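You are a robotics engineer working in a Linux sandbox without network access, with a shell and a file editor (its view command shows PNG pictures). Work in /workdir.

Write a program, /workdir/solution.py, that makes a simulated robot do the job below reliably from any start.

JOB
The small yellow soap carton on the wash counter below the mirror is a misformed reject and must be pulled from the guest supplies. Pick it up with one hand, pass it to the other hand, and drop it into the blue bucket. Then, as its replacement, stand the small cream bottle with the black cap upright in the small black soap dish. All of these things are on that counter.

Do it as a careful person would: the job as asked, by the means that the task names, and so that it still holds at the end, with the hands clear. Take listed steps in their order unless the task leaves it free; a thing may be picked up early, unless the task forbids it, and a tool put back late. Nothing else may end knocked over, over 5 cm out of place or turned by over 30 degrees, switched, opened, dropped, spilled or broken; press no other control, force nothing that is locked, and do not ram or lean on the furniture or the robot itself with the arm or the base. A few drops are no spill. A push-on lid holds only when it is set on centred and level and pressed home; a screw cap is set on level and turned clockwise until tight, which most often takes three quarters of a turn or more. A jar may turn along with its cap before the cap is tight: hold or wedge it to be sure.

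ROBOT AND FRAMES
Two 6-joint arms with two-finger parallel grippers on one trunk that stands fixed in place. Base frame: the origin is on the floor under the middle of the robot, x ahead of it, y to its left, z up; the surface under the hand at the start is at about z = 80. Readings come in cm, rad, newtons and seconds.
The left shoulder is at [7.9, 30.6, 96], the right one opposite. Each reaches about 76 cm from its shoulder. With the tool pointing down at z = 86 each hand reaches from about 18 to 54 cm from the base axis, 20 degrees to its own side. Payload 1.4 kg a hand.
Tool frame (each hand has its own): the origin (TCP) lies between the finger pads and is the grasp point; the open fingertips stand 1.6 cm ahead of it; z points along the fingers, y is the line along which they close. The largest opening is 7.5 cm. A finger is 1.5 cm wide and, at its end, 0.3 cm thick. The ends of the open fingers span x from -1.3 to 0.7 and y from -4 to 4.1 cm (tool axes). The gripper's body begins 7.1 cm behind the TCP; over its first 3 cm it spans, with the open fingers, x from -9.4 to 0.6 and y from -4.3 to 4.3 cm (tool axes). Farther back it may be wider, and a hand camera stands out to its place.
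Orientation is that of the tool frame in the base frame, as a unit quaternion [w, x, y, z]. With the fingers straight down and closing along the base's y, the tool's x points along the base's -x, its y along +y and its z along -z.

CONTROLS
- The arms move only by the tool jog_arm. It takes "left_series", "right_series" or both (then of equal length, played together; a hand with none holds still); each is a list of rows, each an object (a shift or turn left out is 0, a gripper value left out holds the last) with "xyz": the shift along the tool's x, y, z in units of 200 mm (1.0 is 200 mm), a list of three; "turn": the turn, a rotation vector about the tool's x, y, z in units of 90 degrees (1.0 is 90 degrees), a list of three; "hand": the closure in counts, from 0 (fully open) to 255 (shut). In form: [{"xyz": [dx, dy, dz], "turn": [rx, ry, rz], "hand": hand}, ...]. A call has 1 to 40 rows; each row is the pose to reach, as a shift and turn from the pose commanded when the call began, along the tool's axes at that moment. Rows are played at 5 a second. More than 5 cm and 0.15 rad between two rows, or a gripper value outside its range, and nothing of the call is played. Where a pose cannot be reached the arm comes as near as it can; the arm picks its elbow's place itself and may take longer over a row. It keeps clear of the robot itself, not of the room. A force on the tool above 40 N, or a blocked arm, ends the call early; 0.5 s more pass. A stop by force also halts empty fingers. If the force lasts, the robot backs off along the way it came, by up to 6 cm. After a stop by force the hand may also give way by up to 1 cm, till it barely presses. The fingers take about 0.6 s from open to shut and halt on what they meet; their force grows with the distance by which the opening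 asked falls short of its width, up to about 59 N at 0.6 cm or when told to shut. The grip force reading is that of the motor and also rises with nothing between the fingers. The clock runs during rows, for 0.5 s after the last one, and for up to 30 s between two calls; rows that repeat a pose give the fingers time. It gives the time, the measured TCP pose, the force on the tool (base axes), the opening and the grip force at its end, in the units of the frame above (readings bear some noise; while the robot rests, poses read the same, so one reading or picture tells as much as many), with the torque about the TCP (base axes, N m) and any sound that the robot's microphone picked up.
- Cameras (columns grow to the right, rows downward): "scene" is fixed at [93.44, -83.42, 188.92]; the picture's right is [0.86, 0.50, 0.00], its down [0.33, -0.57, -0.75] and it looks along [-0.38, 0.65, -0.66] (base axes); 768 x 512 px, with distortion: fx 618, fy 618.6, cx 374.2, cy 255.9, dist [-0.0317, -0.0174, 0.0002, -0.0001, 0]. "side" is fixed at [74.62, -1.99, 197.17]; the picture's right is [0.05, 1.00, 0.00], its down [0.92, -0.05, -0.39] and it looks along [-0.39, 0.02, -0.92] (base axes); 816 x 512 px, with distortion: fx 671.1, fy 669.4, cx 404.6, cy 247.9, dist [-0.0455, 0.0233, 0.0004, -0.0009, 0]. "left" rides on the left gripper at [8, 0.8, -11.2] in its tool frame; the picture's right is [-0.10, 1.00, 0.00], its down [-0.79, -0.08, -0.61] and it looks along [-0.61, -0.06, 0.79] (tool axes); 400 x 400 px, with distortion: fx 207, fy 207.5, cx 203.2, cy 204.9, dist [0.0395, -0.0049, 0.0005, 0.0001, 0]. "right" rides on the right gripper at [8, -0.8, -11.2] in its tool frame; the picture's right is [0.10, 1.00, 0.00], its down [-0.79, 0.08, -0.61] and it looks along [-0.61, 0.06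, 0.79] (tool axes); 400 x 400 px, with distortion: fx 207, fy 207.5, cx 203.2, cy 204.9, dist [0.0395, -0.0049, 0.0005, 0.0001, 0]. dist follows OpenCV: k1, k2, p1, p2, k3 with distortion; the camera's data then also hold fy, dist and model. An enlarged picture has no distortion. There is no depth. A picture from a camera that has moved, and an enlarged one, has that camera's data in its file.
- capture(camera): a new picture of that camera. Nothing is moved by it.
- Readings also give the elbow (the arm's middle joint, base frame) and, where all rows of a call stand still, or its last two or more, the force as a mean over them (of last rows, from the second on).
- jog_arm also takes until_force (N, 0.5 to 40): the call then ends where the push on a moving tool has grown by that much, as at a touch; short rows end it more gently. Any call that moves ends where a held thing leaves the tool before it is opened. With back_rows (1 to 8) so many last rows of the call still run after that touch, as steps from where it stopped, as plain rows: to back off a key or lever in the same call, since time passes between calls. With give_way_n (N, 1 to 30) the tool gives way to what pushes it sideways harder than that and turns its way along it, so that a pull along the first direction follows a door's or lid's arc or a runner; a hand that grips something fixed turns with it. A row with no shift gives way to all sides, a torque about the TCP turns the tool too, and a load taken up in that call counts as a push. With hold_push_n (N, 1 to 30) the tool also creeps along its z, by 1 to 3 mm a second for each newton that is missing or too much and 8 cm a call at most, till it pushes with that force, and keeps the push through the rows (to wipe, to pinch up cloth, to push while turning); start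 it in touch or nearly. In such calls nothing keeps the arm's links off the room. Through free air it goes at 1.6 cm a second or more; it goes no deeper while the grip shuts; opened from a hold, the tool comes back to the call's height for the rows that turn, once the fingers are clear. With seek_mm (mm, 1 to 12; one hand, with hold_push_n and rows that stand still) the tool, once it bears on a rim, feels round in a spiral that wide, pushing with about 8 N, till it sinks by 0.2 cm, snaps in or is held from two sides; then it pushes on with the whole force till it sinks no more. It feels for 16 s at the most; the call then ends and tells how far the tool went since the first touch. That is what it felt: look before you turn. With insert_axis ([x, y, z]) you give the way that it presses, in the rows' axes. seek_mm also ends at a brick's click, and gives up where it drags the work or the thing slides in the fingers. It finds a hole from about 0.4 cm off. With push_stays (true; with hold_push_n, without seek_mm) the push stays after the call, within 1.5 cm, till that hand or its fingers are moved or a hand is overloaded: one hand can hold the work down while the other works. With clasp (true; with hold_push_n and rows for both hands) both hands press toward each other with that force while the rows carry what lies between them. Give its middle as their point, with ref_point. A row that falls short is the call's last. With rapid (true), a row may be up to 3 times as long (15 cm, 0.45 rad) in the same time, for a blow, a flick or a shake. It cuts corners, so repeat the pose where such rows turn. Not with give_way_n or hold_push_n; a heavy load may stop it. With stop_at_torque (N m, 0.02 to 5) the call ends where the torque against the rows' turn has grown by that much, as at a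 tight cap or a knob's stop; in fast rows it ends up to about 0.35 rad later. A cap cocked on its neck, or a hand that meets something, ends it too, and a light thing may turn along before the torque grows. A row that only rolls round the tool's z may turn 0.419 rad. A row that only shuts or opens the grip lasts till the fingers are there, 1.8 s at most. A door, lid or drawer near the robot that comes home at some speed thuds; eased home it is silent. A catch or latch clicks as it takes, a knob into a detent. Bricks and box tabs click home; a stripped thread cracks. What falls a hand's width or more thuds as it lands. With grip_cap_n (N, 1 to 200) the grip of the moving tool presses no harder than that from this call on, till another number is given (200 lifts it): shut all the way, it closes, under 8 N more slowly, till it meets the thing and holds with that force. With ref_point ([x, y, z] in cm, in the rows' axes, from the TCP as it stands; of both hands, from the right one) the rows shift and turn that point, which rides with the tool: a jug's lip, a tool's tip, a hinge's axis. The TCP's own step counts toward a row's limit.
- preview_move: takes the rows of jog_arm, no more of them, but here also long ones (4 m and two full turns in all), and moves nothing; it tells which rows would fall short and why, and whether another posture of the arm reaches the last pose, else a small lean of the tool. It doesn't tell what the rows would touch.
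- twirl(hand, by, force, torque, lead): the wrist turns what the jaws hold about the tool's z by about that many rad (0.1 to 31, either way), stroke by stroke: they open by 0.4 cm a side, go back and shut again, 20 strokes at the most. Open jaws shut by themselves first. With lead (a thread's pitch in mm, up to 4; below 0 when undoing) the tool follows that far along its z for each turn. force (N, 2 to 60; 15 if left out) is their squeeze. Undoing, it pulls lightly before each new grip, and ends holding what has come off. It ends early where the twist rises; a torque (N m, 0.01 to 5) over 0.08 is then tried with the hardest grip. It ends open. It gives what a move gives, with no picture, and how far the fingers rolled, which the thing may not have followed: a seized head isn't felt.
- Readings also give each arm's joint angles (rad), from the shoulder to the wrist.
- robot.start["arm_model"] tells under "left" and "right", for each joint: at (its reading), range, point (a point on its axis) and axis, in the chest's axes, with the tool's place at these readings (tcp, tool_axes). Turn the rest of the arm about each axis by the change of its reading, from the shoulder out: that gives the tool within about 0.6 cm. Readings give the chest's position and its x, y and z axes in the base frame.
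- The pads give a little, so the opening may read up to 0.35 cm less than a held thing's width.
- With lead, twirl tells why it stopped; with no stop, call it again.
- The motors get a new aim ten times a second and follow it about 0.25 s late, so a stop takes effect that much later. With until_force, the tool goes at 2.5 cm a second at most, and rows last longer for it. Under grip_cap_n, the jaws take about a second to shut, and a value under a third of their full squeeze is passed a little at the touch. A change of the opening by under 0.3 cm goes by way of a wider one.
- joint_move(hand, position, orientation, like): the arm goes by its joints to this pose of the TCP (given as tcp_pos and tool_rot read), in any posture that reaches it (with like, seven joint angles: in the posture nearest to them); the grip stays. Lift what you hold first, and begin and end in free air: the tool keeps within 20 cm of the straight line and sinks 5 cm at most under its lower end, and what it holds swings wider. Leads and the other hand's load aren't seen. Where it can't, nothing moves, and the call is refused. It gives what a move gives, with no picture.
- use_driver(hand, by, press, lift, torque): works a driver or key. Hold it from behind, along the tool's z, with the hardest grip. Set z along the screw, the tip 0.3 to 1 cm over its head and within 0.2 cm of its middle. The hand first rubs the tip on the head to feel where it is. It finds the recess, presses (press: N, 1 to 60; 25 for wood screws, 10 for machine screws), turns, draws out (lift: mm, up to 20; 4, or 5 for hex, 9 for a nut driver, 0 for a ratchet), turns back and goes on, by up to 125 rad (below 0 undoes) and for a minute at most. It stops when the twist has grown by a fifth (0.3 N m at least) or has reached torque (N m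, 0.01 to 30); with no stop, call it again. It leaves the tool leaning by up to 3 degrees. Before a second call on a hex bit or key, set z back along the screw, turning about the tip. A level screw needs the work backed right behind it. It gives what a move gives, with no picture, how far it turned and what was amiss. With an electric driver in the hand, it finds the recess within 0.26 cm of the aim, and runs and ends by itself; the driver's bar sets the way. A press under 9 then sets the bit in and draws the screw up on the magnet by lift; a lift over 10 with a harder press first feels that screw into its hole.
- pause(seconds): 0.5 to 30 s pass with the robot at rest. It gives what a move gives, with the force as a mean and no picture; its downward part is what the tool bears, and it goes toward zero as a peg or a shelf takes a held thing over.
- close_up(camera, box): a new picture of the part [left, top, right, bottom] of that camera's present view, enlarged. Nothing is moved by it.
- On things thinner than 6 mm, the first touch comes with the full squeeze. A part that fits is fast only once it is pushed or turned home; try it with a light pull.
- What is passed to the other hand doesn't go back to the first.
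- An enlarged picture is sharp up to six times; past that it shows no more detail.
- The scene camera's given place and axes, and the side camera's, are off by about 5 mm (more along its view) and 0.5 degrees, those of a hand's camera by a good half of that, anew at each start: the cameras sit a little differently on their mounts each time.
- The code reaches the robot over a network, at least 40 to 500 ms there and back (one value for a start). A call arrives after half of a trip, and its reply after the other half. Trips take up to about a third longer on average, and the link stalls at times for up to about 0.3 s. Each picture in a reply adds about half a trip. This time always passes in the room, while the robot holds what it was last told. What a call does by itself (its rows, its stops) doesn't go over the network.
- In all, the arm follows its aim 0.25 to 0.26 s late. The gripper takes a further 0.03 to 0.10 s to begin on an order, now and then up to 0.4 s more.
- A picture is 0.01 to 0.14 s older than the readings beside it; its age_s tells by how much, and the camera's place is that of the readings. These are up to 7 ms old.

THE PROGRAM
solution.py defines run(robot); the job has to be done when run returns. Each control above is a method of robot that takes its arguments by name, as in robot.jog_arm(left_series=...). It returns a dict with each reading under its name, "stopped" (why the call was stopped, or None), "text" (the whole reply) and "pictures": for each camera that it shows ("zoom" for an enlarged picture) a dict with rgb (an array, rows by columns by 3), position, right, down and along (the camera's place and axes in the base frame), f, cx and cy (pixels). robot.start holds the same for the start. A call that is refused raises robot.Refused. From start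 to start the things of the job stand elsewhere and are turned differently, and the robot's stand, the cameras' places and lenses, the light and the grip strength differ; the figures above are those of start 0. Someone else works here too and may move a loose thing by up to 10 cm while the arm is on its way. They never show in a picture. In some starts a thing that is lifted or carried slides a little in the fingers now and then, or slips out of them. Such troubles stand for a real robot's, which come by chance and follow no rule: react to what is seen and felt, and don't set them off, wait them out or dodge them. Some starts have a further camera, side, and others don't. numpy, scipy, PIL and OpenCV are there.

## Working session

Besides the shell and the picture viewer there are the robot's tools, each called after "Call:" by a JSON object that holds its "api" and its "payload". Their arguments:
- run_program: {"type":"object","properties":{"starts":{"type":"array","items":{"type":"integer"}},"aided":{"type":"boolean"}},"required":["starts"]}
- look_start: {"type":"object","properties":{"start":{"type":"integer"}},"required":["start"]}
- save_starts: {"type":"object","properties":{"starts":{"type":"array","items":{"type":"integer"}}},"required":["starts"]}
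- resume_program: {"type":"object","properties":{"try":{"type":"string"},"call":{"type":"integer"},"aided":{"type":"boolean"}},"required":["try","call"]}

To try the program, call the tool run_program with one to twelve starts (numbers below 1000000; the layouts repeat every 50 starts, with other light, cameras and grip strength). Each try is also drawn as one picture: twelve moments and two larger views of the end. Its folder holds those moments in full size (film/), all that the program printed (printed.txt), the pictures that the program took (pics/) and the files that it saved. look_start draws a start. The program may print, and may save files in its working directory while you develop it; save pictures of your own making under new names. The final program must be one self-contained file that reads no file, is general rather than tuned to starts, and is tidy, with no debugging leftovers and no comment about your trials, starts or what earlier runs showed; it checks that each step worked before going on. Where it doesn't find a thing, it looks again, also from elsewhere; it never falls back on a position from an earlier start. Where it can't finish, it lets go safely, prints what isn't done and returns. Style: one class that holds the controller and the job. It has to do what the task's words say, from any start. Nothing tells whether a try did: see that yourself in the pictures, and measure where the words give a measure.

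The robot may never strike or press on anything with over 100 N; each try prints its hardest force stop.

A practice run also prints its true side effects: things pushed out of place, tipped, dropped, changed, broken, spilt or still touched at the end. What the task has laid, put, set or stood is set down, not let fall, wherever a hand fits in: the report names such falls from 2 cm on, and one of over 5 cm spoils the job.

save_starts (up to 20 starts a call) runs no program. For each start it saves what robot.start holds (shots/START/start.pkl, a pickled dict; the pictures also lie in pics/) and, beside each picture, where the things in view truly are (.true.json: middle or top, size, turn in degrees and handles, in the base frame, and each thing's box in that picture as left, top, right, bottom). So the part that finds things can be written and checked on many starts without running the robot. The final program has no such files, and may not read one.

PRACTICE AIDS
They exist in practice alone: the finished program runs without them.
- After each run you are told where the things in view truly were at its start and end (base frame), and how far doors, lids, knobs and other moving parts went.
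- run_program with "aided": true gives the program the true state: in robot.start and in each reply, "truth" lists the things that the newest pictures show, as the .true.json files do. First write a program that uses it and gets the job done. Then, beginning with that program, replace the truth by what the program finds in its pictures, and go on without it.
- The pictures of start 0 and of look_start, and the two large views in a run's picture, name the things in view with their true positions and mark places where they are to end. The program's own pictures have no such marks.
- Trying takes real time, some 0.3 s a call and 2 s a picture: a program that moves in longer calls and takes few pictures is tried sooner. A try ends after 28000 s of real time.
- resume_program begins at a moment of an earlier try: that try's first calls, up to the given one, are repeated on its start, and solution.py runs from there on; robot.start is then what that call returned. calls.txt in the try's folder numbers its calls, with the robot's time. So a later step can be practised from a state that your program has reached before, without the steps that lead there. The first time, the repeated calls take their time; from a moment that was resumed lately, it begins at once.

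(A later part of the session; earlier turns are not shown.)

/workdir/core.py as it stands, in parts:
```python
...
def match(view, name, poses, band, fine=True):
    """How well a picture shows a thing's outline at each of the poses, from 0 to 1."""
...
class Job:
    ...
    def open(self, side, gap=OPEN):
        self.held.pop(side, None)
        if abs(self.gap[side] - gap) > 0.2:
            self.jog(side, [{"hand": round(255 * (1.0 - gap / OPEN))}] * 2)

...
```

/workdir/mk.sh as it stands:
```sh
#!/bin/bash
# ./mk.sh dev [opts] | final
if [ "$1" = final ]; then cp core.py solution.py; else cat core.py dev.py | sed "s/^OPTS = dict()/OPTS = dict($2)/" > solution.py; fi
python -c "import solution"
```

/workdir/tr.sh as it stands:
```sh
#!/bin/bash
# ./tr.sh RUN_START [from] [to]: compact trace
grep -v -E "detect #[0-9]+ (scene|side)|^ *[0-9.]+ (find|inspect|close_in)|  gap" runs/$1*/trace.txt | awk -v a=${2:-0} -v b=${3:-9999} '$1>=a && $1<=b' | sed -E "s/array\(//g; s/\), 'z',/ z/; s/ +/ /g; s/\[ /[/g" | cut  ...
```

Call:
{"api": "run_program", "payload": {"starts": [71,72,73,74,75,76,79,51,59,60,67,120], "aided": true}}

```text
start 71: the program ran to its end; ended at 256 s after 109 calls; force stops 0; side effects: none; picture: runs/030_start71/film.png
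truly, at the start (base frame, cm): soap box middle [44.9, -20.6, 80.8], turned 30.0 degrees; bucket middle [48.9, 17.8, 93.2], turned -15.0 degrees; shower gel bottle middle [62.9, -3.5, 84.5], turned 141.0 degrees; soap dish top [49.6, -31.9, 80.5], turned 167.0 degrees; soap dish middle [49.6, -31.9, 80.8], turned 167.0 degrees; towel ring middle [31.0, -45.0, 67.0], turned to 0.0 degrees (shut 0.0, open 100.0); squeegee middle [70.3, 51.8, 81.2], turned 90.0 degrees; bottle cap middle [62.9, -3.5, 88.6], turned 141.0 degrees; top drawer middle [58.2, 45.2, 58.0], slid to 0.0 (shut 0.0, open 38.0); bucket handle middle [45.5, 5.0, 103.8], turned to 93.0 degrees (shut 93.0, open -93.0); cleaning cloth middle [78.6, -39.5, 81.8], its own corners [[77.1, -31.4, 80.7], [78.5, -43.7, 81.4], [78.6, -38.8, 83.1], [78.0, -34.6, 80.9]], 35% lying open; round tray middle [79.2, -39.5, 81.5], turned -90.0 degrees; sponge middle [79.0, 44.0, 81.6]
truly, at the end (base frame, cm): soap box middle [42.9, 20.3, 82.5], turned 150.0 degrees; bucket middle [48.9, 17.8, 93.2], turned -15.0 degrees; shower gel bottle middle [49.9, -32.1, 85.0], turned 140.0 degrees; soap dish top [49.6, -31.9, 80.5], turned 167.0 degrees; bottle cap middle [49.9, -32.1, 89.1], turned 140.0 degrees; soap dish middle [49.6, -31.9, 80.8], turned 167.0 degrees; bucket handle middle [45.5, 5.0, 103.8], turned to 93.0 degrees (shut 93.0, open -93.0); towel ring middle [31.0, -45.0, 67.0], turned to 0.0 degrees (shut 0.0, open 100.0)
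truly, parts that move: towel ring turns from 0 (shut) to 100 (open) degrees: 0 at the start, 0 to 0 on the way, 0 at the end; top drawer slides from 0 (shut) to 380 (open) mm: 0 at the start, 0 to 0 on the way, 0 at the end; bucket handle turns from 93 (shut) to -93 (open) degrees: 93 at the start, 93 to 93 on the way, 93 at the end; basin stopper slides from 0 (shut) to 13 (open) mm: 13 at the start, 13 to 13 on the way, 13 at the end
Setback: the right hand does not see the carton where it was
END 255.4 passed True discarded True placed True pics 56 F 11

start 72: the program ran to its end; ended at 196 s after 92 calls; force stops 0; side effects: none; picture: runs/030_start72/film.png
truly, at the start (base frame, cm): soap box middle [45.2, -4.6, 80.8], turned -119.0 degrees; bucket middle [55.4, 23.5, 93.2], turned -177.0 degrees; shower gel bottle middle [58.7, -7.5, 84.5], turned -31.0 degrees; soap dish top [48.9, -27.6, 80.5], turned 47.0 degrees; soap dish middle [48.9, -27.6, 80.8], turned 47.0 degrees; bucket handle middle [54.7, 36.8, 103.8], turned to 93.0 degrees (shut 93.0, open -93.0); towel ring middle [36.0, -45.0, 67.0], turned to 0.0 degrees (shut 0.0, open 100.0); bottle cap middle [58.7, -7.5, 88.6], turned -31.0 degrees; squeegee middle [75.3, 51.8, 81.2], turned 90.0 degrees; top drawer middle [63.2, 45.2, 58.0], slid to 0.0 (shut 0.0, open 38.0)
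truly, at the end (base frame, cm): soap box middle [49.0, 20.9, 82.5], turned 10.0 degrees; bucket middle [55.4, 23.5, 93.2], turned -177.0 degrees; shower gel bottle middle [49.4, -27.4, 85.0], turned -31.0 degrees; soap dish top [48.9, -27.6, 80.5], turned 47.0 degrees; bottle cap middle [49.4, -27.4, 89.1], turned -31.0 degrees; soap dish middle [48.9, -27.6, 80.8], turned 47.0 degrees; bucket handle middle [54.7, 36.7, 103.8], turned to 93.0 degrees (shut 93.0, open -93.0); towel ring middle [36.0, -45.0, 67.0], turned to 0.0 degrees (shut 0.0, open 100.0)
truly, parts that move: bucket handle turns from 93 (shut) to -93 (open) degrees: 93 at the start, 93 to 93 on the way, 93 at the end; towel ring turns from 0 (shut) to 100 (open) degrees: 0 at the start, 0 to 0 on the way, 0 at the end; top drawer slides from 0 (shut) to 380 (open) mm: 0 at the start, 0 to 0 on the way, 0 at the end; right cupboard door turns from 0 (shut) to 100 (open) degrees: 0 at the start, 0 to 0 on the way, 0 at the end; basin stopper slides from 0 (shut) to 13 (open) mm: 13 at the start, 13 to 13 on the way, 13 at the end
END 196.3 passed True discarded True placed True pics 49 F 8

start 73: the program ran to its end; ended at 201 s after 91 calls; force stops 0; side effects: none; picture: runs/030_start73/film.png
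truly, at the start (base frame, cm): soap box middle [52.9, -16.5, 80.8], turned 3.0 degrees; bucket middle [63.1, 15.9, 93.2], turned -9.0 degrees; shower gel bottle middle [70.0, -6.3, 84.5], turned 80.0 degrees; soap dish top [67.0, -17.9, 80.5], turned -77.0 degrees; towel ring middle [41.0, -50.0, 67.0], turned to 0.0 degrees (shut 0.0, open 100.0); soap dish middle [67.0, -17.9, 80.8], turned -77.0 degrees; bucket handle middle [61.1, 2.8, 103.8], turned to 93.0 degrees (shut 93.0, open -93.0); bottle cap middle [70.0, -6.3, 88.6], turned 80.0 degrees; squeegee middle [80.3, 46.8, 81.2], turned 90.0 degrees; top drawer middle [68.2, 40.2, 58.0], slid to 0.0 (shut 0.0, open 38.0)
truly, at the end (base frame, cm): soap box middle [65.6, 18.8, 81.2], turned 64.0 degrees; bucket middle [63.1, 15.9, 93.2], turned -9.0 degrees; shower gel bottle middle [67.7, -17.7, 85.0], turned 80.0 degrees; soap dish top [67.0, -17.9, 80.5], turned -77.0 degrees; bottle cap middle [67.7, -17.7, 89.1], turned 80.0 degrees; bucket handle middle [61.1, 2.8, 103.8], turned to 93.0 degrees (shut 93.0, open -93.0)
truly, parts that move: towel ring turns from 0 (shut) to 100 (open) degrees: 0 at the start, 0 to 0 on the way, 0 at the end; bucket handle turns from 93 (shut) to -93 (open) degrees: 93 at the start, 93 to 93 on the way, 93 at the end; top drawer slides from 0 (shut) to 380 (open) mm: 0 at the start, 0 to 0 on the way, 0 at the end; right cupboard door turns from 0 (shut) to 100 (open) degrees: 0 at the start, 0 to 0 on the way, 0 at the end; basin stopper slides from 0 (shut) to 13 (open) mm: 13 at the start, 13 to 13 on the way, 13 at the end
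END 200.9 passed True discarded True placed True pics 48 F 9

start 74: the program ran to its end; ended at 210 s after 96 calls; force stops 0; side effects: none; picture: runs/030_start74/film.png
truly, at the start (base frame, cm): soap box middle [47.1, -14.1, 80.8], turned 128.0 degrees; bucket middle [55.9, 17.5, 93.2], turned -22.0 degrees; shower gel bottle middle [67.1, -5.2, 84.5], turned 155.0 degrees; soap dish top [60.6, -27.7, 80.5], turned 172.0 degrees; soap dish middle [60.6, -27.7, 80.8], turned 172.0 degrees; towel ring middle [36.0, -45.0, 67.0], turned to 0.0 degrees (shut 0.0, open 100.0); bucket handle middle [51.0, 5.2, 103.8], turned to 93.0 degrees (shut 93.0, open -93.0); bottle cap middle [67.1, -5.2, 88.6], turned 155.0 degrees
truly, at the end (base frame, cm): soap box middle [61.6, 15.4, 82.5], turned 144.0 degrees; bucket middle [55.9, 17.5, 93.2], turned -22.0 degrees; shower gel bottle middle [60.6, -27.9, 85.0], turned 156.0 degrees; soap dish top [60.6, -27.7, 80.5], turned 172.0 degrees; bottle cap middle [60.6, -27.9, 89.1], turned 156.0 degrees; soap dish middle [60.6, -27.7, 80.8], turned 172.0 degrees; bucket handle middle [51.0, 5.2, 103.8], turned to 93.0 degrees (shut 93.0, open -93.0); towel ring middle [36.0, -45.0, 67.0], turned to 0.0 degrees (shut 0.0, open 100.0)
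truly, parts that move: towel ring turns from 0 (shut) to 100 (open) degrees: 0 at the start, 0 to 0 on the way, 0 at the end; bucket handle turns from 93 (shut) to -93 (open) degrees: 93 at the start, 93 to 93 on the way, 93 at the end; right cupboard door turns from 0 (shut) to 100 (open) degrees: 0 at the start, 0 to 0 on the way, 0 at the end; basin stopper slides from 0 (shut) to 13 (open) mm: 13 at the start, 13 to 13 on the way, 13 at the end
END 209.9 passed True discarded True placed True pics 50 F 15

start 75: the program ran to its end; ended at 261 s after 118 calls; force stops 0; side effects: none; picture: runs/030_start75/film.png
truly, at the start (base frame, cm): soap box middle [59.5, -3.8, 80.8], turned -88.0 degrees; bucket middle [52.6, 21.3, 93.2], turned 174.0 degrees; shower gel bottle middle [48.5, -2.4, 84.5], turned 32.0 degrees; soap dish top [50.2, -20.0, 80.5], turned -159.0 degrees; soap dish middle [50.2, -20.0, 80.8], turned -159.0 degrees; bucket handle middle [54.0, 34.5, 103.8], turned to 93.0 degrees (shut 93.0, open -93.0); towel ring middle [36.0, -40.0, 67.0], turned to 0.0 degrees (shut 0.0, open 100.0); bottle cap middle [48.5, -2.4, 88.6], turned 32.0 degrees; squeegee middle [75.3, 56.8, 81.2], turned 90.0 degrees; top drawer middle [63.2, 50.2, 58.0], slid to 0.0 (shut 0.0, open 38.0); cleaning cloth middle [83.6, -34.5, 81.8], its own corners [[82.1, -26.4, 80.7], [83.5, -38.7, 81.4], [83.6, -33.8, 83.1], [83.0, -29.6, 80.9]], 35% lying open
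truly, at the end (base frame, cm): soap box middle [46.2, 20.5, 82.5], turned -4.0 degrees; bucket middle [52.6, 21.3, 93.2], turned 174.0 degrees; shower gel bottle middle [50.8, -19.6, 85.0], turned 32.0 degrees; soap dish top [50.2, -20.0, 80.5], turned -159.0 degrees; bottle cap middle [50.8, -19.6, 89.1], turned 32.0 degrees; bucket handle middle [54.0, 34.5, 103.8], turned to 93.0 degrees (shut 93.0, open -93.0); soap dish middle [50.2, -20.0, 80.8], turned -159.0 degrees; towel ring middle [36.0, -40.0, 67.0], turned to 0.0 degrees (shut 0.0, open 100.0)
truly, parts that move: bucket handle turns from 93 (shut) to -93 (open) degrees: 93 at the start, 93 to 93 on the way, 93 at the end; towel ring turns from 0 (shut) to 100 (open) degrees: 0 at the start, 0 to 0 on the way, 0 at the end; top drawer slides from 0 (shut) to 380 (open) mm: 0 at the start, 0 to 0 on the way, 0 at the end; basin stopper slides from 0 (shut) to 13 (open) mm: 13 at the start, 13 to 13 on the way, 13 at the end
END 261.2 passed True discarded True placed True pics 58 F 12

start 76: the program ran to its end; ended at 207 s after 95 calls; force stops 0; side effects: none; picture: runs/030_start76/film.png
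truly, at the start (base frame, cm): soap box middle [47.3, -13.2, 80.8], turned 1.0 degrees; bucket middle [51.9, 19.8, 93.2], turned 177.0 degrees; shower gel bottle middle [53.0, -6.5, 84.5], turned 119.0 degrees; soap dish top [58.2, -31.3, 80.5], turned -3.0 degrees; soap dish middle [58.2, -31.3, 80.8], turned -3.0 degrees; bucket handle middle [52.7, 33.0, 103.8], turned to 93.0 degrees (shut 93.0, open -93.0); towel ring middle [36.0, -45.0, 67.0], turned to 0.0 degrees (shut 0.0, open 100.0); bottle cap middle [53.0, -6.5, 88.6], turned 119.0 degrees; squeegee middle [75.3, 51.8, 81.2], turned 90.0 degrees; top drawer middle [63.2, 45.2, 58.0], slid to 0.0 (shut 0.0, open 38.0)
truly, at the end (base frame, cm): soap box middle [51.5, 26.1, 81.2], turned 73.0 degrees; bucket middle [51.9, 19.8, 93.2], turned 177.0 degrees; shower gel bottle middle [58.5, -31.5, 85.0], turned 118.0 degrees; soap dish top [58.2, -31.3, 80.5], turned -3.0 degrees; bucket handle middle [52.7, 33.1, 103.8], turned to 93.0 degrees (shut 93.0, open -93.0); bottle cap middle [58.5, -31.5, 89.1], turned 118.0 degrees; soap dish middle [58.2, -31.3, 80.8], turned -3.0 degrees; towel ring middle [36.0, -45.0, 67.0], turned to 0.0 degrees (shut 0.0, open 100.0)
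truly, parts that move: bucket handle turns from 93 (shut) to -93 (open) degrees: 93 at the start, 93 to 93 on the way, 93 at the end; towel ring turns from 0 (shut) to 100 (open) degrees: 0 at the start, 0 to 0 on the way, 0 at the end; top drawer slides from 0 (shut) to 380 (open) mm: 0 at the start, 0 to 0 on the way, 0 at the end; right cupboard door turns from 0 (shut) to 100 (open) degrees: 0 at the start, 0 to 0 on the way, 0 at the end
END 206.6 passed True discarded True placed True pics 49 F 7

start 79: the program ran to its end; ended at 238 s after 96 calls; force stops 0; side effects: none; picture: runs/030_start79/film.png
truly, at the start (base frame, cm): soap box middle [46.4, -2.6, 80.8], turned -33.0 degrees; bucket middle [54.6, 21.5, 93.2], turned 82.0 degrees; shower gel bottle middle [59.5, 0.6, 84.5], turned 67.0 degrees; soap dish top [62.6, -12.9, 80.5], turned 152.0 degrees; towel ring middle [36.0, -45.0, 67.0], turned to 0.0 degrees (shut 0.0, open 100.0); soap dish middle [62.6, -12.9, 80.8], turned 152.0 degrees; bottle cap middle [59.5, 0.6, 88.6], turned 67.0 degrees; squeegee middle [75.3, 51.8, 81.2], turned 90.0 degrees; bucket handle middle [67.7, 19.6, 103.8], turned to 93.0 degrees (shut 93.0, open -93.0); top drawer middle [63.2, 45.2, 58.0], slid to 0.0 (shut 0.0, open 38.0)
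truly, at the end (base frame, cm): soap box middle [54.3, 21.1, 83.4], turned -68.0 degrees; bucket middle [54.6, 21.5, 93.2], turned 82.0 degrees; shower gel bottle middle [62.5, -13.4, 85.0], turned 69.0 degrees; soap dish top [62.6, -12.9, 80.5], turned 152.0 degrees; bottle cap middle [62.5, -13.4, 89.1], turned 69.0 degrees; towel ring middle [36.0, -45.0, 67.0], turned to 0.0 degrees (shut 0.0, open 100.0); soap dish middle [62.6, -12.9, 80.8], turned 152.0 degrees
truly, parts that move: towel ring turns from 0 (shut) to 100 (open) degrees: 0 at the start, 0 to 0 on the way, 0 at the end; bucket handle turns from 93 (shut) to -93 (open) degrees: 93 at the start, 93 to 93 on the way, 93 at the end; top drawer slides from 0 (shut) to 380 (open) mm: 0 at the start, 0 to 0 on the way, 0 at the end; right cupboard door turns from 0 (shut) to 100 (open) degrees: 0 at the start, 0 to 0 on the way, 0 at the end; basin stopper slides from 0 (shut) to 13 (open) mm: 13 at the start, 13 to 13 on the way, 13 at the end
Setback: the right hand does not see the carton where it was
END 238.2 passed True discarded True placed True pics 52 F 8

start 51: the program ran to its end; ended at 246 s after 119 calls; force stops 0; side effects: none; picture: runs/030_start51/film.png
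truly, at the start (base frame, cm): soap box middle [54.5, -4.5, 80.8], turned -57.0 degrees; bucket middle [52.3, 17.4, 93.2], turned 175.0 degrees; shower gel bottle middle [65.1, -9.9, 84.5], turned -145.0 degrees; soap dish top [47.2, -33.3, 80.5], turned -132.0 degrees; soap dish middle [47.2, -33.3, 80.8], turned -132.0 degrees; bucket handle middle [53.5, 30.6, 103.8], turned to 93.0 degrees (shut 93.0, open -93.0); towel ring middle [36.0, -50.0, 67.0], turned to 0.0 degrees (shut 0.0, open 100.0); bottle cap middle [65.1, -9.9, 88.6], turned -145.0 degrees; squeegee middle [75.3, 46.8, 81.2], turned 90.0 degrees; top drawer middle [63.2, 40.2, 58.0], slid to 0.0 (shut 0.0, open 38.0)
truly, at the end (base frame, cm): soap box middle [53.7, 17.2, 82.5], turned -4.0 degrees; bucket middle [52.3, 17.4, 93.2], turned 175.0 degrees; shower gel bottle middle [47.8, -33.1, 85.0], turned -148.0 degrees; soap dish top [47.2, -33.3, 80.5], turned -132.0 degrees; bottle cap middle [47.8, -33.1, 89.1], turned -148.0 degrees; bucket handle middle [53.5, 30.6, 103.8], turned to 93.0 degrees (shut 93.0, open -93.0); soap dish middle [47.2, -33.3, 80.8], turned -132.0 degrees; towel ring middle [36.0, -50.0, 67.0], turned to 0.0 degrees (shut 0.0, open 100.0)
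truly, parts that move: bucket handle turns from 93 (shut) to -93 (open) degrees: 93 at the start, 93 to 93 on the way, 93 at the end; towel ring turns from 0 (shut) to 100 (open) degrees: 0 at the start, 0 to 0 on the way, 0 at the end; top drawer slides from 0 (shut) to 380 (open) mm: 0 at the start, 0 to 0 on the way, 0 at the end; basin stopper slides from 0 (shut) to 13 (open) mm: 13 at the start, 13 to 13 on the way, 13 at the end
Setback: the bottle slid in the fingers
END 246.0 passed True discarded True placed True pics 60 F 8

start 59: the program ran to its end; ended at 174 s after 85 calls; force stops 0; side effects: none; picture: runs/030_start59/film.png
truly, at the start (base frame, cm): soap box middle [50.1, -19.2, 80.8], turned 92.0 degrees; bucket middle [64.0, 20.1, 93.2], turned 177.0 degrees; shower gel bottle middle [71.7, -5.7, 84.5], turned -108.0 degrees; soap dish top [57.4, -31.8, 80.5], turned -121.0 degrees; soap dish middle [57.4, -31.8, 80.8], turned -121.0 degrees; towel ring middle [41.0, -45.0, 67.0], turned to 0.0 degrees (shut 0.0, open 100.0); bucket handle middle [64.7, 33.4, 103.8], turned to 93.0 degrees (shut 93.0, open -93.0); bottle cap middle [71.7, -5.7, 88.6], turned -108.0 degrees
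truly, at the end (base frame, cm): soap box middle [70.2, 19.5, 81.2], turned -142.0 degrees; bucket middle [64.0, 20.1, 93.2], turned 177.0 degrees; shower gel bottle middle [57.6, -31.7, 85.0], turned -108.0 degrees; soap dish top [57.4, -31.8, 80.5], turned -121.0 degrees; bottle cap middle [57.6, -31.7, 89.1], turned -108.0 degrees; soap dish middle [57.4, -31.8, 80.8], turned -121.0 degrees; towel ring middle [41.0, -45.0, 67.0], turned to 0.0 degrees (shut 0.0, open 100.0); bucket handle middle [64.7, 33.3, 103.8], turned to 93.0 degrees (shut 93.0, open -93.0)
truly, parts that move: towel ring turns from 0 (shut) to 100 (open) degrees: 0 at the start, 0 to 0 on the way, 0 at the end; bucket handle turns from 93 (shut) to -93 (open) degrees: 93 at the start, 93 to 93 on the way, 93 at the end; right cupboard door turns from 0 (shut) to 100 (open) degrees: 0 at the start, 0 to 0 on the way, 0 at the end; basin stopper slides from 0 (shut) to 13 (open) mm: 13 at the start, 13 to 13 on the way, 13 at the end
END 174.2 passed True discarded True placed True pics 48 F 14

start 60: the program ran to its end; ended at 229 s after 101 calls; force stops 0; side effects: none; picture: runs/030_start60/film.png
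truly, at the start (base frame, cm): soap box middle [49.7, -23.2, 80.8], turned -88.0 degrees; bucket middle [60.0, 12.9, 93.2], turned -1.0 degrees; shower gel bottle middle [68.9, -7.6, 84.5], turned 77.0 degrees; soap dish top [64.0, -35.3, 80.5], turned 178.0 degrees; soap dish middle [64.0, -35.3, 80.8], turned 178.0 degrees; towel ring middle [41.0, -50.0, 67.0], turned to 0.0 degrees (shut 0.0, open 100.0); bottle cap middle [68.9, -7.6, 88.6], turned 77.0 degrees; bucket handle middle [59.8, -0.4, 103.8], turned to 93.0 degrees (shut 93.0, open -93.0); squeegee middle [80.3, 46.8, 81.2], turned 90.0 degrees; top drawer middle [68.2, 40.2, 58.0], slid to 0.0 (shut 0.0, open 38.0)
truly, at the end (base frame, cm): soap box middle [65.4, 9.8, 82.5], turned -31.0 degrees; bucket middle [60.0, 12.9, 93.2], turned -1.0 degrees; shower gel bottle middle [64.0, -35.6, 85.0], turned 77.0 degrees; soap dish top [64.0, -35.3, 80.5], turned 178.0 degrees; bottle cap middle [64.0, -35.6, 89.1], turned 77.0 degrees; soap dish middle [64.0, -35.3, 80.8], turned 178.0 degrees; bucket handle middle [59.8, -0.4, 103.8], turned to 93.0 degrees (shut 93.0, open -93.0); towel ring middle [41.0, -50.0, 67.0], turned to 0.0 degrees (shut 0.0, open 100.0)
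truly, parts that move: towel ring turns from 0 (shut) to 100 (open) degrees: 0 at the start, 0 to 0 on the way, 0 at the end; bucket handle turns from 93 (shut) to -93 (open) degrees: 93 at the start, 93 to 93 on the way, 93 at the end; top drawer slides from 0 (shut) to 380 (open) mm: 0 at the start, 0 to 0 on the way, 0 at the end; right cupboard door turns from 0 (shut) to 100 (open) degrees: 0 at the start, 0 to 0 on the way, 0 at the end; basin stopper slides from 0 (shut) to 13 (open) mm: 13 at the start, 13 to 13 on the way, 13 at the end
END 229.1 passed True discarded True placed True pics 50 F 9

start 67: the program ran to its end; ended at 183 s after 92 calls; force stops 0; side effects: none; picture: runs/030_start67/film.png
truly, at the start (base frame, cm): soap box middle [58.3, 3.5, 80.8], turned 60.0 degrees; bucket middle [57.3, 24.5, 93.2], turned 170.0 degrees; shower gel bottle middle [62.6, -10.0, 84.5], turned 52.0 degrees; soap dish top [50.9, -21.4, 80.5], turned -84.0 degrees; soap dish middle [50.9, -21.4, 80.8], turned -84.0 degrees; towel ring middle [36.0, -40.0, 67.0], turned to 0.0 degrees (shut 0.0, open 100.0); bucket handle middle [59.6, 37.6, 103.8], turned to 93.0 degrees (shut 93.0, open -93.0); bottle cap middle [62.6, -10.0, 88.6], turned 52.0 degrees; squeegee middle [75.3, 56.8, 81.2], turned 90.0 degrees; top drawer middle [63.2, 50.2, 58.0], slid to 0.0 (shut 0.0, open 38.0); cleaning cloth middle [83.6, -34.5, 81.8], its own corners [[82.1, -26.4, 80.7], [83.5, -38.7, 81.4], [83.6, -33.8, 83.1], [83.0, -29.6, 80.9]], 35% lying open
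truly, at the end (base frame, cm): soap box middle [50.7, 24.4, 81.2], turned -117.0 degrees; bucket middle [57.3, 24.5, 93.2], turned 170.0 degrees; shower gel bottle middle [51.7, -21.3, 85.0], turned 52.0 degrees; soap dish top [50.9, -21.4, 80.5], turned -84.0 degrees; bottle cap middle [51.7, -21.3, 89.1], turned 52.0 degrees; soap dish middle [50.9, -21.4, 80.8], turned -84.0 degrees; bucket handle middle [59.6, 37.5, 103.8], turned to 93.0 degrees (shut 93.0, open -93.0); towel ring middle [36.0, -40.0, 67.0], turned to 0.0 degrees (shut 0.0, open 100.0)
truly, parts that move: towel ring turns from 0 (shut) to 100 (open) degrees: 0 at the start, 0 to 0 on the way, 0 at the end; bucket handle turns from 93 (shut) to -93 (open) degrees: 93 at the start, 93 to 93 on the way, 93 at the end; top drawer slides from 0 (shut) to 380 (open) mm: 0 at the start, 0 to 0 on the way, 0 at the end; basin stopper slides from 0 (shut) to 13 (open) mm: 13 at the start, 13 to 13 on the way, 13 at the end
END 182.7 passed True discarded True placed True pics 49 F 10

start 120: the program ran to its end; ended at 271 s after 126 calls; force stops 0; side effects: none; picture: runs/030_start120/film.png
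truly, at the start (base frame, cm): soap box middle [67.9, -5.3, 80.8], turned 153.0 degrees; bucket middle [57.0, 16.2, 93.2], turned 175.0 degrees; shower gel bottle middle [71.8, -12.7, 84.5], turned -155.0 degrees; soap dish top [52.2, -32.9, 80.5], turned 31.0 degrees; soap dish middle [52.2, -32.9, 80.8], turned 31.0 degrees; towel ring middle [41.0, -45.0, 67.0], turned to 0.0 degrees (shut 0.0, open 100.0); bucket handle middle [58.1, 29.4, 103.8], turned to 93.0 degrees (shut 93.0, open -93.0); bottle cap middle [71.8, -12.7, 88.6], turned -155.0 degrees
truly, at the end (base frame, cm): soap box middle [57.9, 16.0, 82.5], turned -21.0 degrees; bucket middle [57.0, 16.2, 93.2], turned 175.0 degrees; shower gel bottle middle [52.3, -32.9, 85.0], turned -153.0 degrees; soap dish top [52.2, -32.9, 80.5], turned 31.0 degrees; bottle cap middle [52.3, -32.9, 89.1], turned -153.0 degrees; soap dish middle [52.2, -32.9, 80.8], turned 31.0 degrees; bucket handle middle [58.1, 29.4, 103.8], turned to 93.0 degrees (shut 93.0, open -93.0); towel ring middle [41.0, -45.0, 67.0], turned to 0.0 degrees (shut 0.0, open 100.0)
truly, parts that move: towel ring turns from 0 (shut) to 100 (open) degrees: 0 at the start, 0 to 0 on the way, 0 at the end; bucket handle turns from 93 (shut) to -93 (open) degrees: 93 at the start, 93 to 93 on the way, 93 at the end; basin stopper slides from 0 (shut) to 13 (open) mm: 13 at the start, 13 to 13 on the way, 13 at the end
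END 271.1 passed True discarded True placed True pics 60 F 13
```

```bash
cd /workdir; cp core.py core_v7.py; cat > t_m2.py <<'EOF'
import re,glob,sys,numpy as np,collections
SURE={"carton": 0.43, "bottle": 0.3, "dish": 0.35, "bucket": 0.35}
good=collections.defaultdict(list);bad=[]
for r in sys.argv[1].split(','):
  for f in sorted(glob.glob(f'runs/{r}_start*/trace.txt')):
    for l in open(f):
        m=re.match(r'\s*([\d.]+)\s+(detect|fit) #(\d+) (\w+) (\w+) (-?[\d.]+) \[(.*?)\] err \[(.*?)\]',l)
        if not m: continue
        t,how,i,cam,n,sc,p,e=m.groups();sc=float(sc);e=np.array(e.split(),float);d=np.hypot(*e[:2])
        kind='hand' if cam in('left','right') else cam
        if how=='detect':
            if d>4.0 and sc>SURE[n]-.05: bad.append((f[5:-10],i,cam,n,sc,e.round(1).tolist()))
            elif d<4 and kind=='hand': good[(how,kind,n)].append((sc,f[5:-10],i))
for k,v in good.items(): v.sort();print(k,len(v),v[:5])
for b in bad: print(*b)
EOF
python t_m2.py 028,029,030; ./tr.sh 030_start51 140 175; ./tr.sh 030_start71 14 50
```

```text
('detect', 'hand', 'carton') 50 [(0.4, '028_start25', '15'), (0.6, '028_start20', '64'), (0.61, '028_start20', '26'), (0.66, '028_start20', '56'), (0.67, '028_start20', '47')]
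('detect', 'hand', 'bottle') 53 [(0.32, '029_start78', '38'), (0.37, '030_start59', '46'), (0.38, '030_start79', '50'), (0.39, '029_start20', '57'), (0.39, '029_start78', '50')]
('detect', 'hand', 'dish') 40 [(0.56, '030_start79', '47'), (0.61, '030_start73', '47'), (0.62, '029_start78', '69'), (0.62, '029_start78', '73'), (0.62, '030_start73', '43')]
028_start20 35 right carton 0.61 [-4.2, 0.3, -0.1]
029_start78 47 right bottle 0.41 [-5.3, 0.8, -0.2]
 148.9 detect #37 right bottle 0.56 [65.9 -9.7 84.63] err [0.8 0.2 0.13] swing [2.9 0.7 0. ]
 148.9 align 
 148.9 astray {'left': [3.27, 0.23, 1.29]), 'right': [1.14, 0.38, 0.77])}
 153.6 move right at [61.27 -10.83 85.26] off [0.12 -0.23 -0.02] 0.3 F [-6.8 -1.6 0.6]
 155.4 move right at [61.26 -10.48 85.29] off [0.11 0.12 0.01] 0.3 F [-5.3 -1.6 0.3]
 155.4 fit #38 right bottle 0.70 [64.52 -9.71 84.68] err [-0.58 0.19 0.18] swing [0.5 -1.4 -0. ]
 158.0 move right at [64.44 -9.68 84.11] off [0.11 0.04 -0.06] 0.6 F [-7.3 -2.8 0.6]
 158.0 fit #39 right bottle 0.62 [64.3 -10. 84.66] err [-0.8 -0.1 0.16] swing [0.2 -0.2 0. ]
 160.4 move right at [63.95 -10.15 83.35] off [-0.16 -0.13 -0.8 ] 0.9 F [7.2 2.1 -1.3]
 162.2 move right at [63.96 -9.94 84.17] off [-0.15 0.08 0.02] 0.4 F [5.2 2. -0.6]
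 162.2 fit #40 right bottle 0.62 [64.25 -9.88 84.82] err [-0.85 0.02 0.32] swing [0.2 -0.1 0. ]
 162.2 grasp right bottle ([64.25, -9.89, 84.82] z [0., 0., 1.])) 3.1
 168.7 move right at [63.75 -9.97 87.5 ] off [-0.31 -0.07 -0.95] 0.8 F [-0.5 -0.5 -3. ]
 168.7 fit #41 right bottle 0.02 [63.94 -9.83 88.44] err [-0.76 0.07 3.44] swing [3.2 1.3 -0. ]
 168.7 fit #41 right bottle 0.46 [63.93 -9.8 85.16] err [-0.77 0.1 0.16] swing [3.7 -3. -0.2]
 168.7 grip [1.33 0.1 1.95] [17. -135. -11.] true [1.04 -0.32 2.45] tilt 3
 168.7 release right ([63.75, -9.97, 87.14] z [0.65, 0.23, -0.72])) ([64.86, -9.77, 84.65]), 'z', [0., 0., 1.]))
 171.7 move right at [64.02 -9.92 87.42] off [0.27 0.05 0.78] 0.8 F [1.4 1. 0.8]
 171.7 open right
 17.6 calibrate left 
 17.6 fit #7 left fingers 0.46 [24.47 41.75 106.14] err swing [0. 0. 0.]
 17.6 mount [0.49 0.3 -0.19]
 17.6 pick carton
 17.6 travel left ([24., 42., 106.] z [0.43, 0. , -0.9 ]))
 17.6 open right 7.5
 17.6 travel right ([43.74, -20.13, 88.35] z [0.28, -0.5 , -0.82]))
 27.8 detect #12 right carton 0.96 [44.87 -20.85 80.54] err [-0.03 -0.25 -0.26] swing [1.4 2.5 0. ]
 27.8 align 
 27.8 astray {'left': [0.73, -0. , -0.31]), 'right': [0.73, -0. , -0.31])}
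 33.1 move right at [43.54 -19.86 84.77] off [0.1 0.1 -0. ] 0.6 F [-2.5 -0.5 1.7]
 33.1 fit #13 right carton 0.13 [43.99 -20.82 81.42] err [-9.71 -1.22 0.62] swing [0. 0.1 0. ]
 33.1 !! the right hand does not see the carton where it was
 33.1 open right 7.5
 36.0 move right at [43.26 -20. 88.03] off [-0.18 -0.04 -0.32] 1.1 F [-0.5 0. -1.8]
 36.0 travel left ([24., 42., 106.] z [0.43, 0. , -0.9 ]))
 36.0 travel right ([32., -32., 106.] z [0.41, 0.15, -0.9 ]))
 43.0 detect #16 right carton 0.78 [52.27 -19.45 81.07] err [-1.43 0.15 0.27] swing [-0.1 0.8 -0. ]
 43.0 pick carton
 43.0 travel left ([24., 42., 106.] z [0.43, 0. , -0.9 ]))
 43.0 open right 7.5
 43.0 travel right ([51.5 , -20.46, 88.41] z [0.3 , 0.16, -0.94]))
```

```bash
cd /workdir && ./mk.sh final && awk 'length>120' solution.py | wc -l; python -m pyflakes solution.py 2>&1 | head; grep -n -i 'truth\|open(\"\|pickle\|start [0-9]' solution.py
```

```text
0
python3.13: No module named pyflakes
1170:        self.open("left", TAKING_GAP)
1182:        self.open("right")
1199:        self.open("left")
grep: warning: stray \ before "
```

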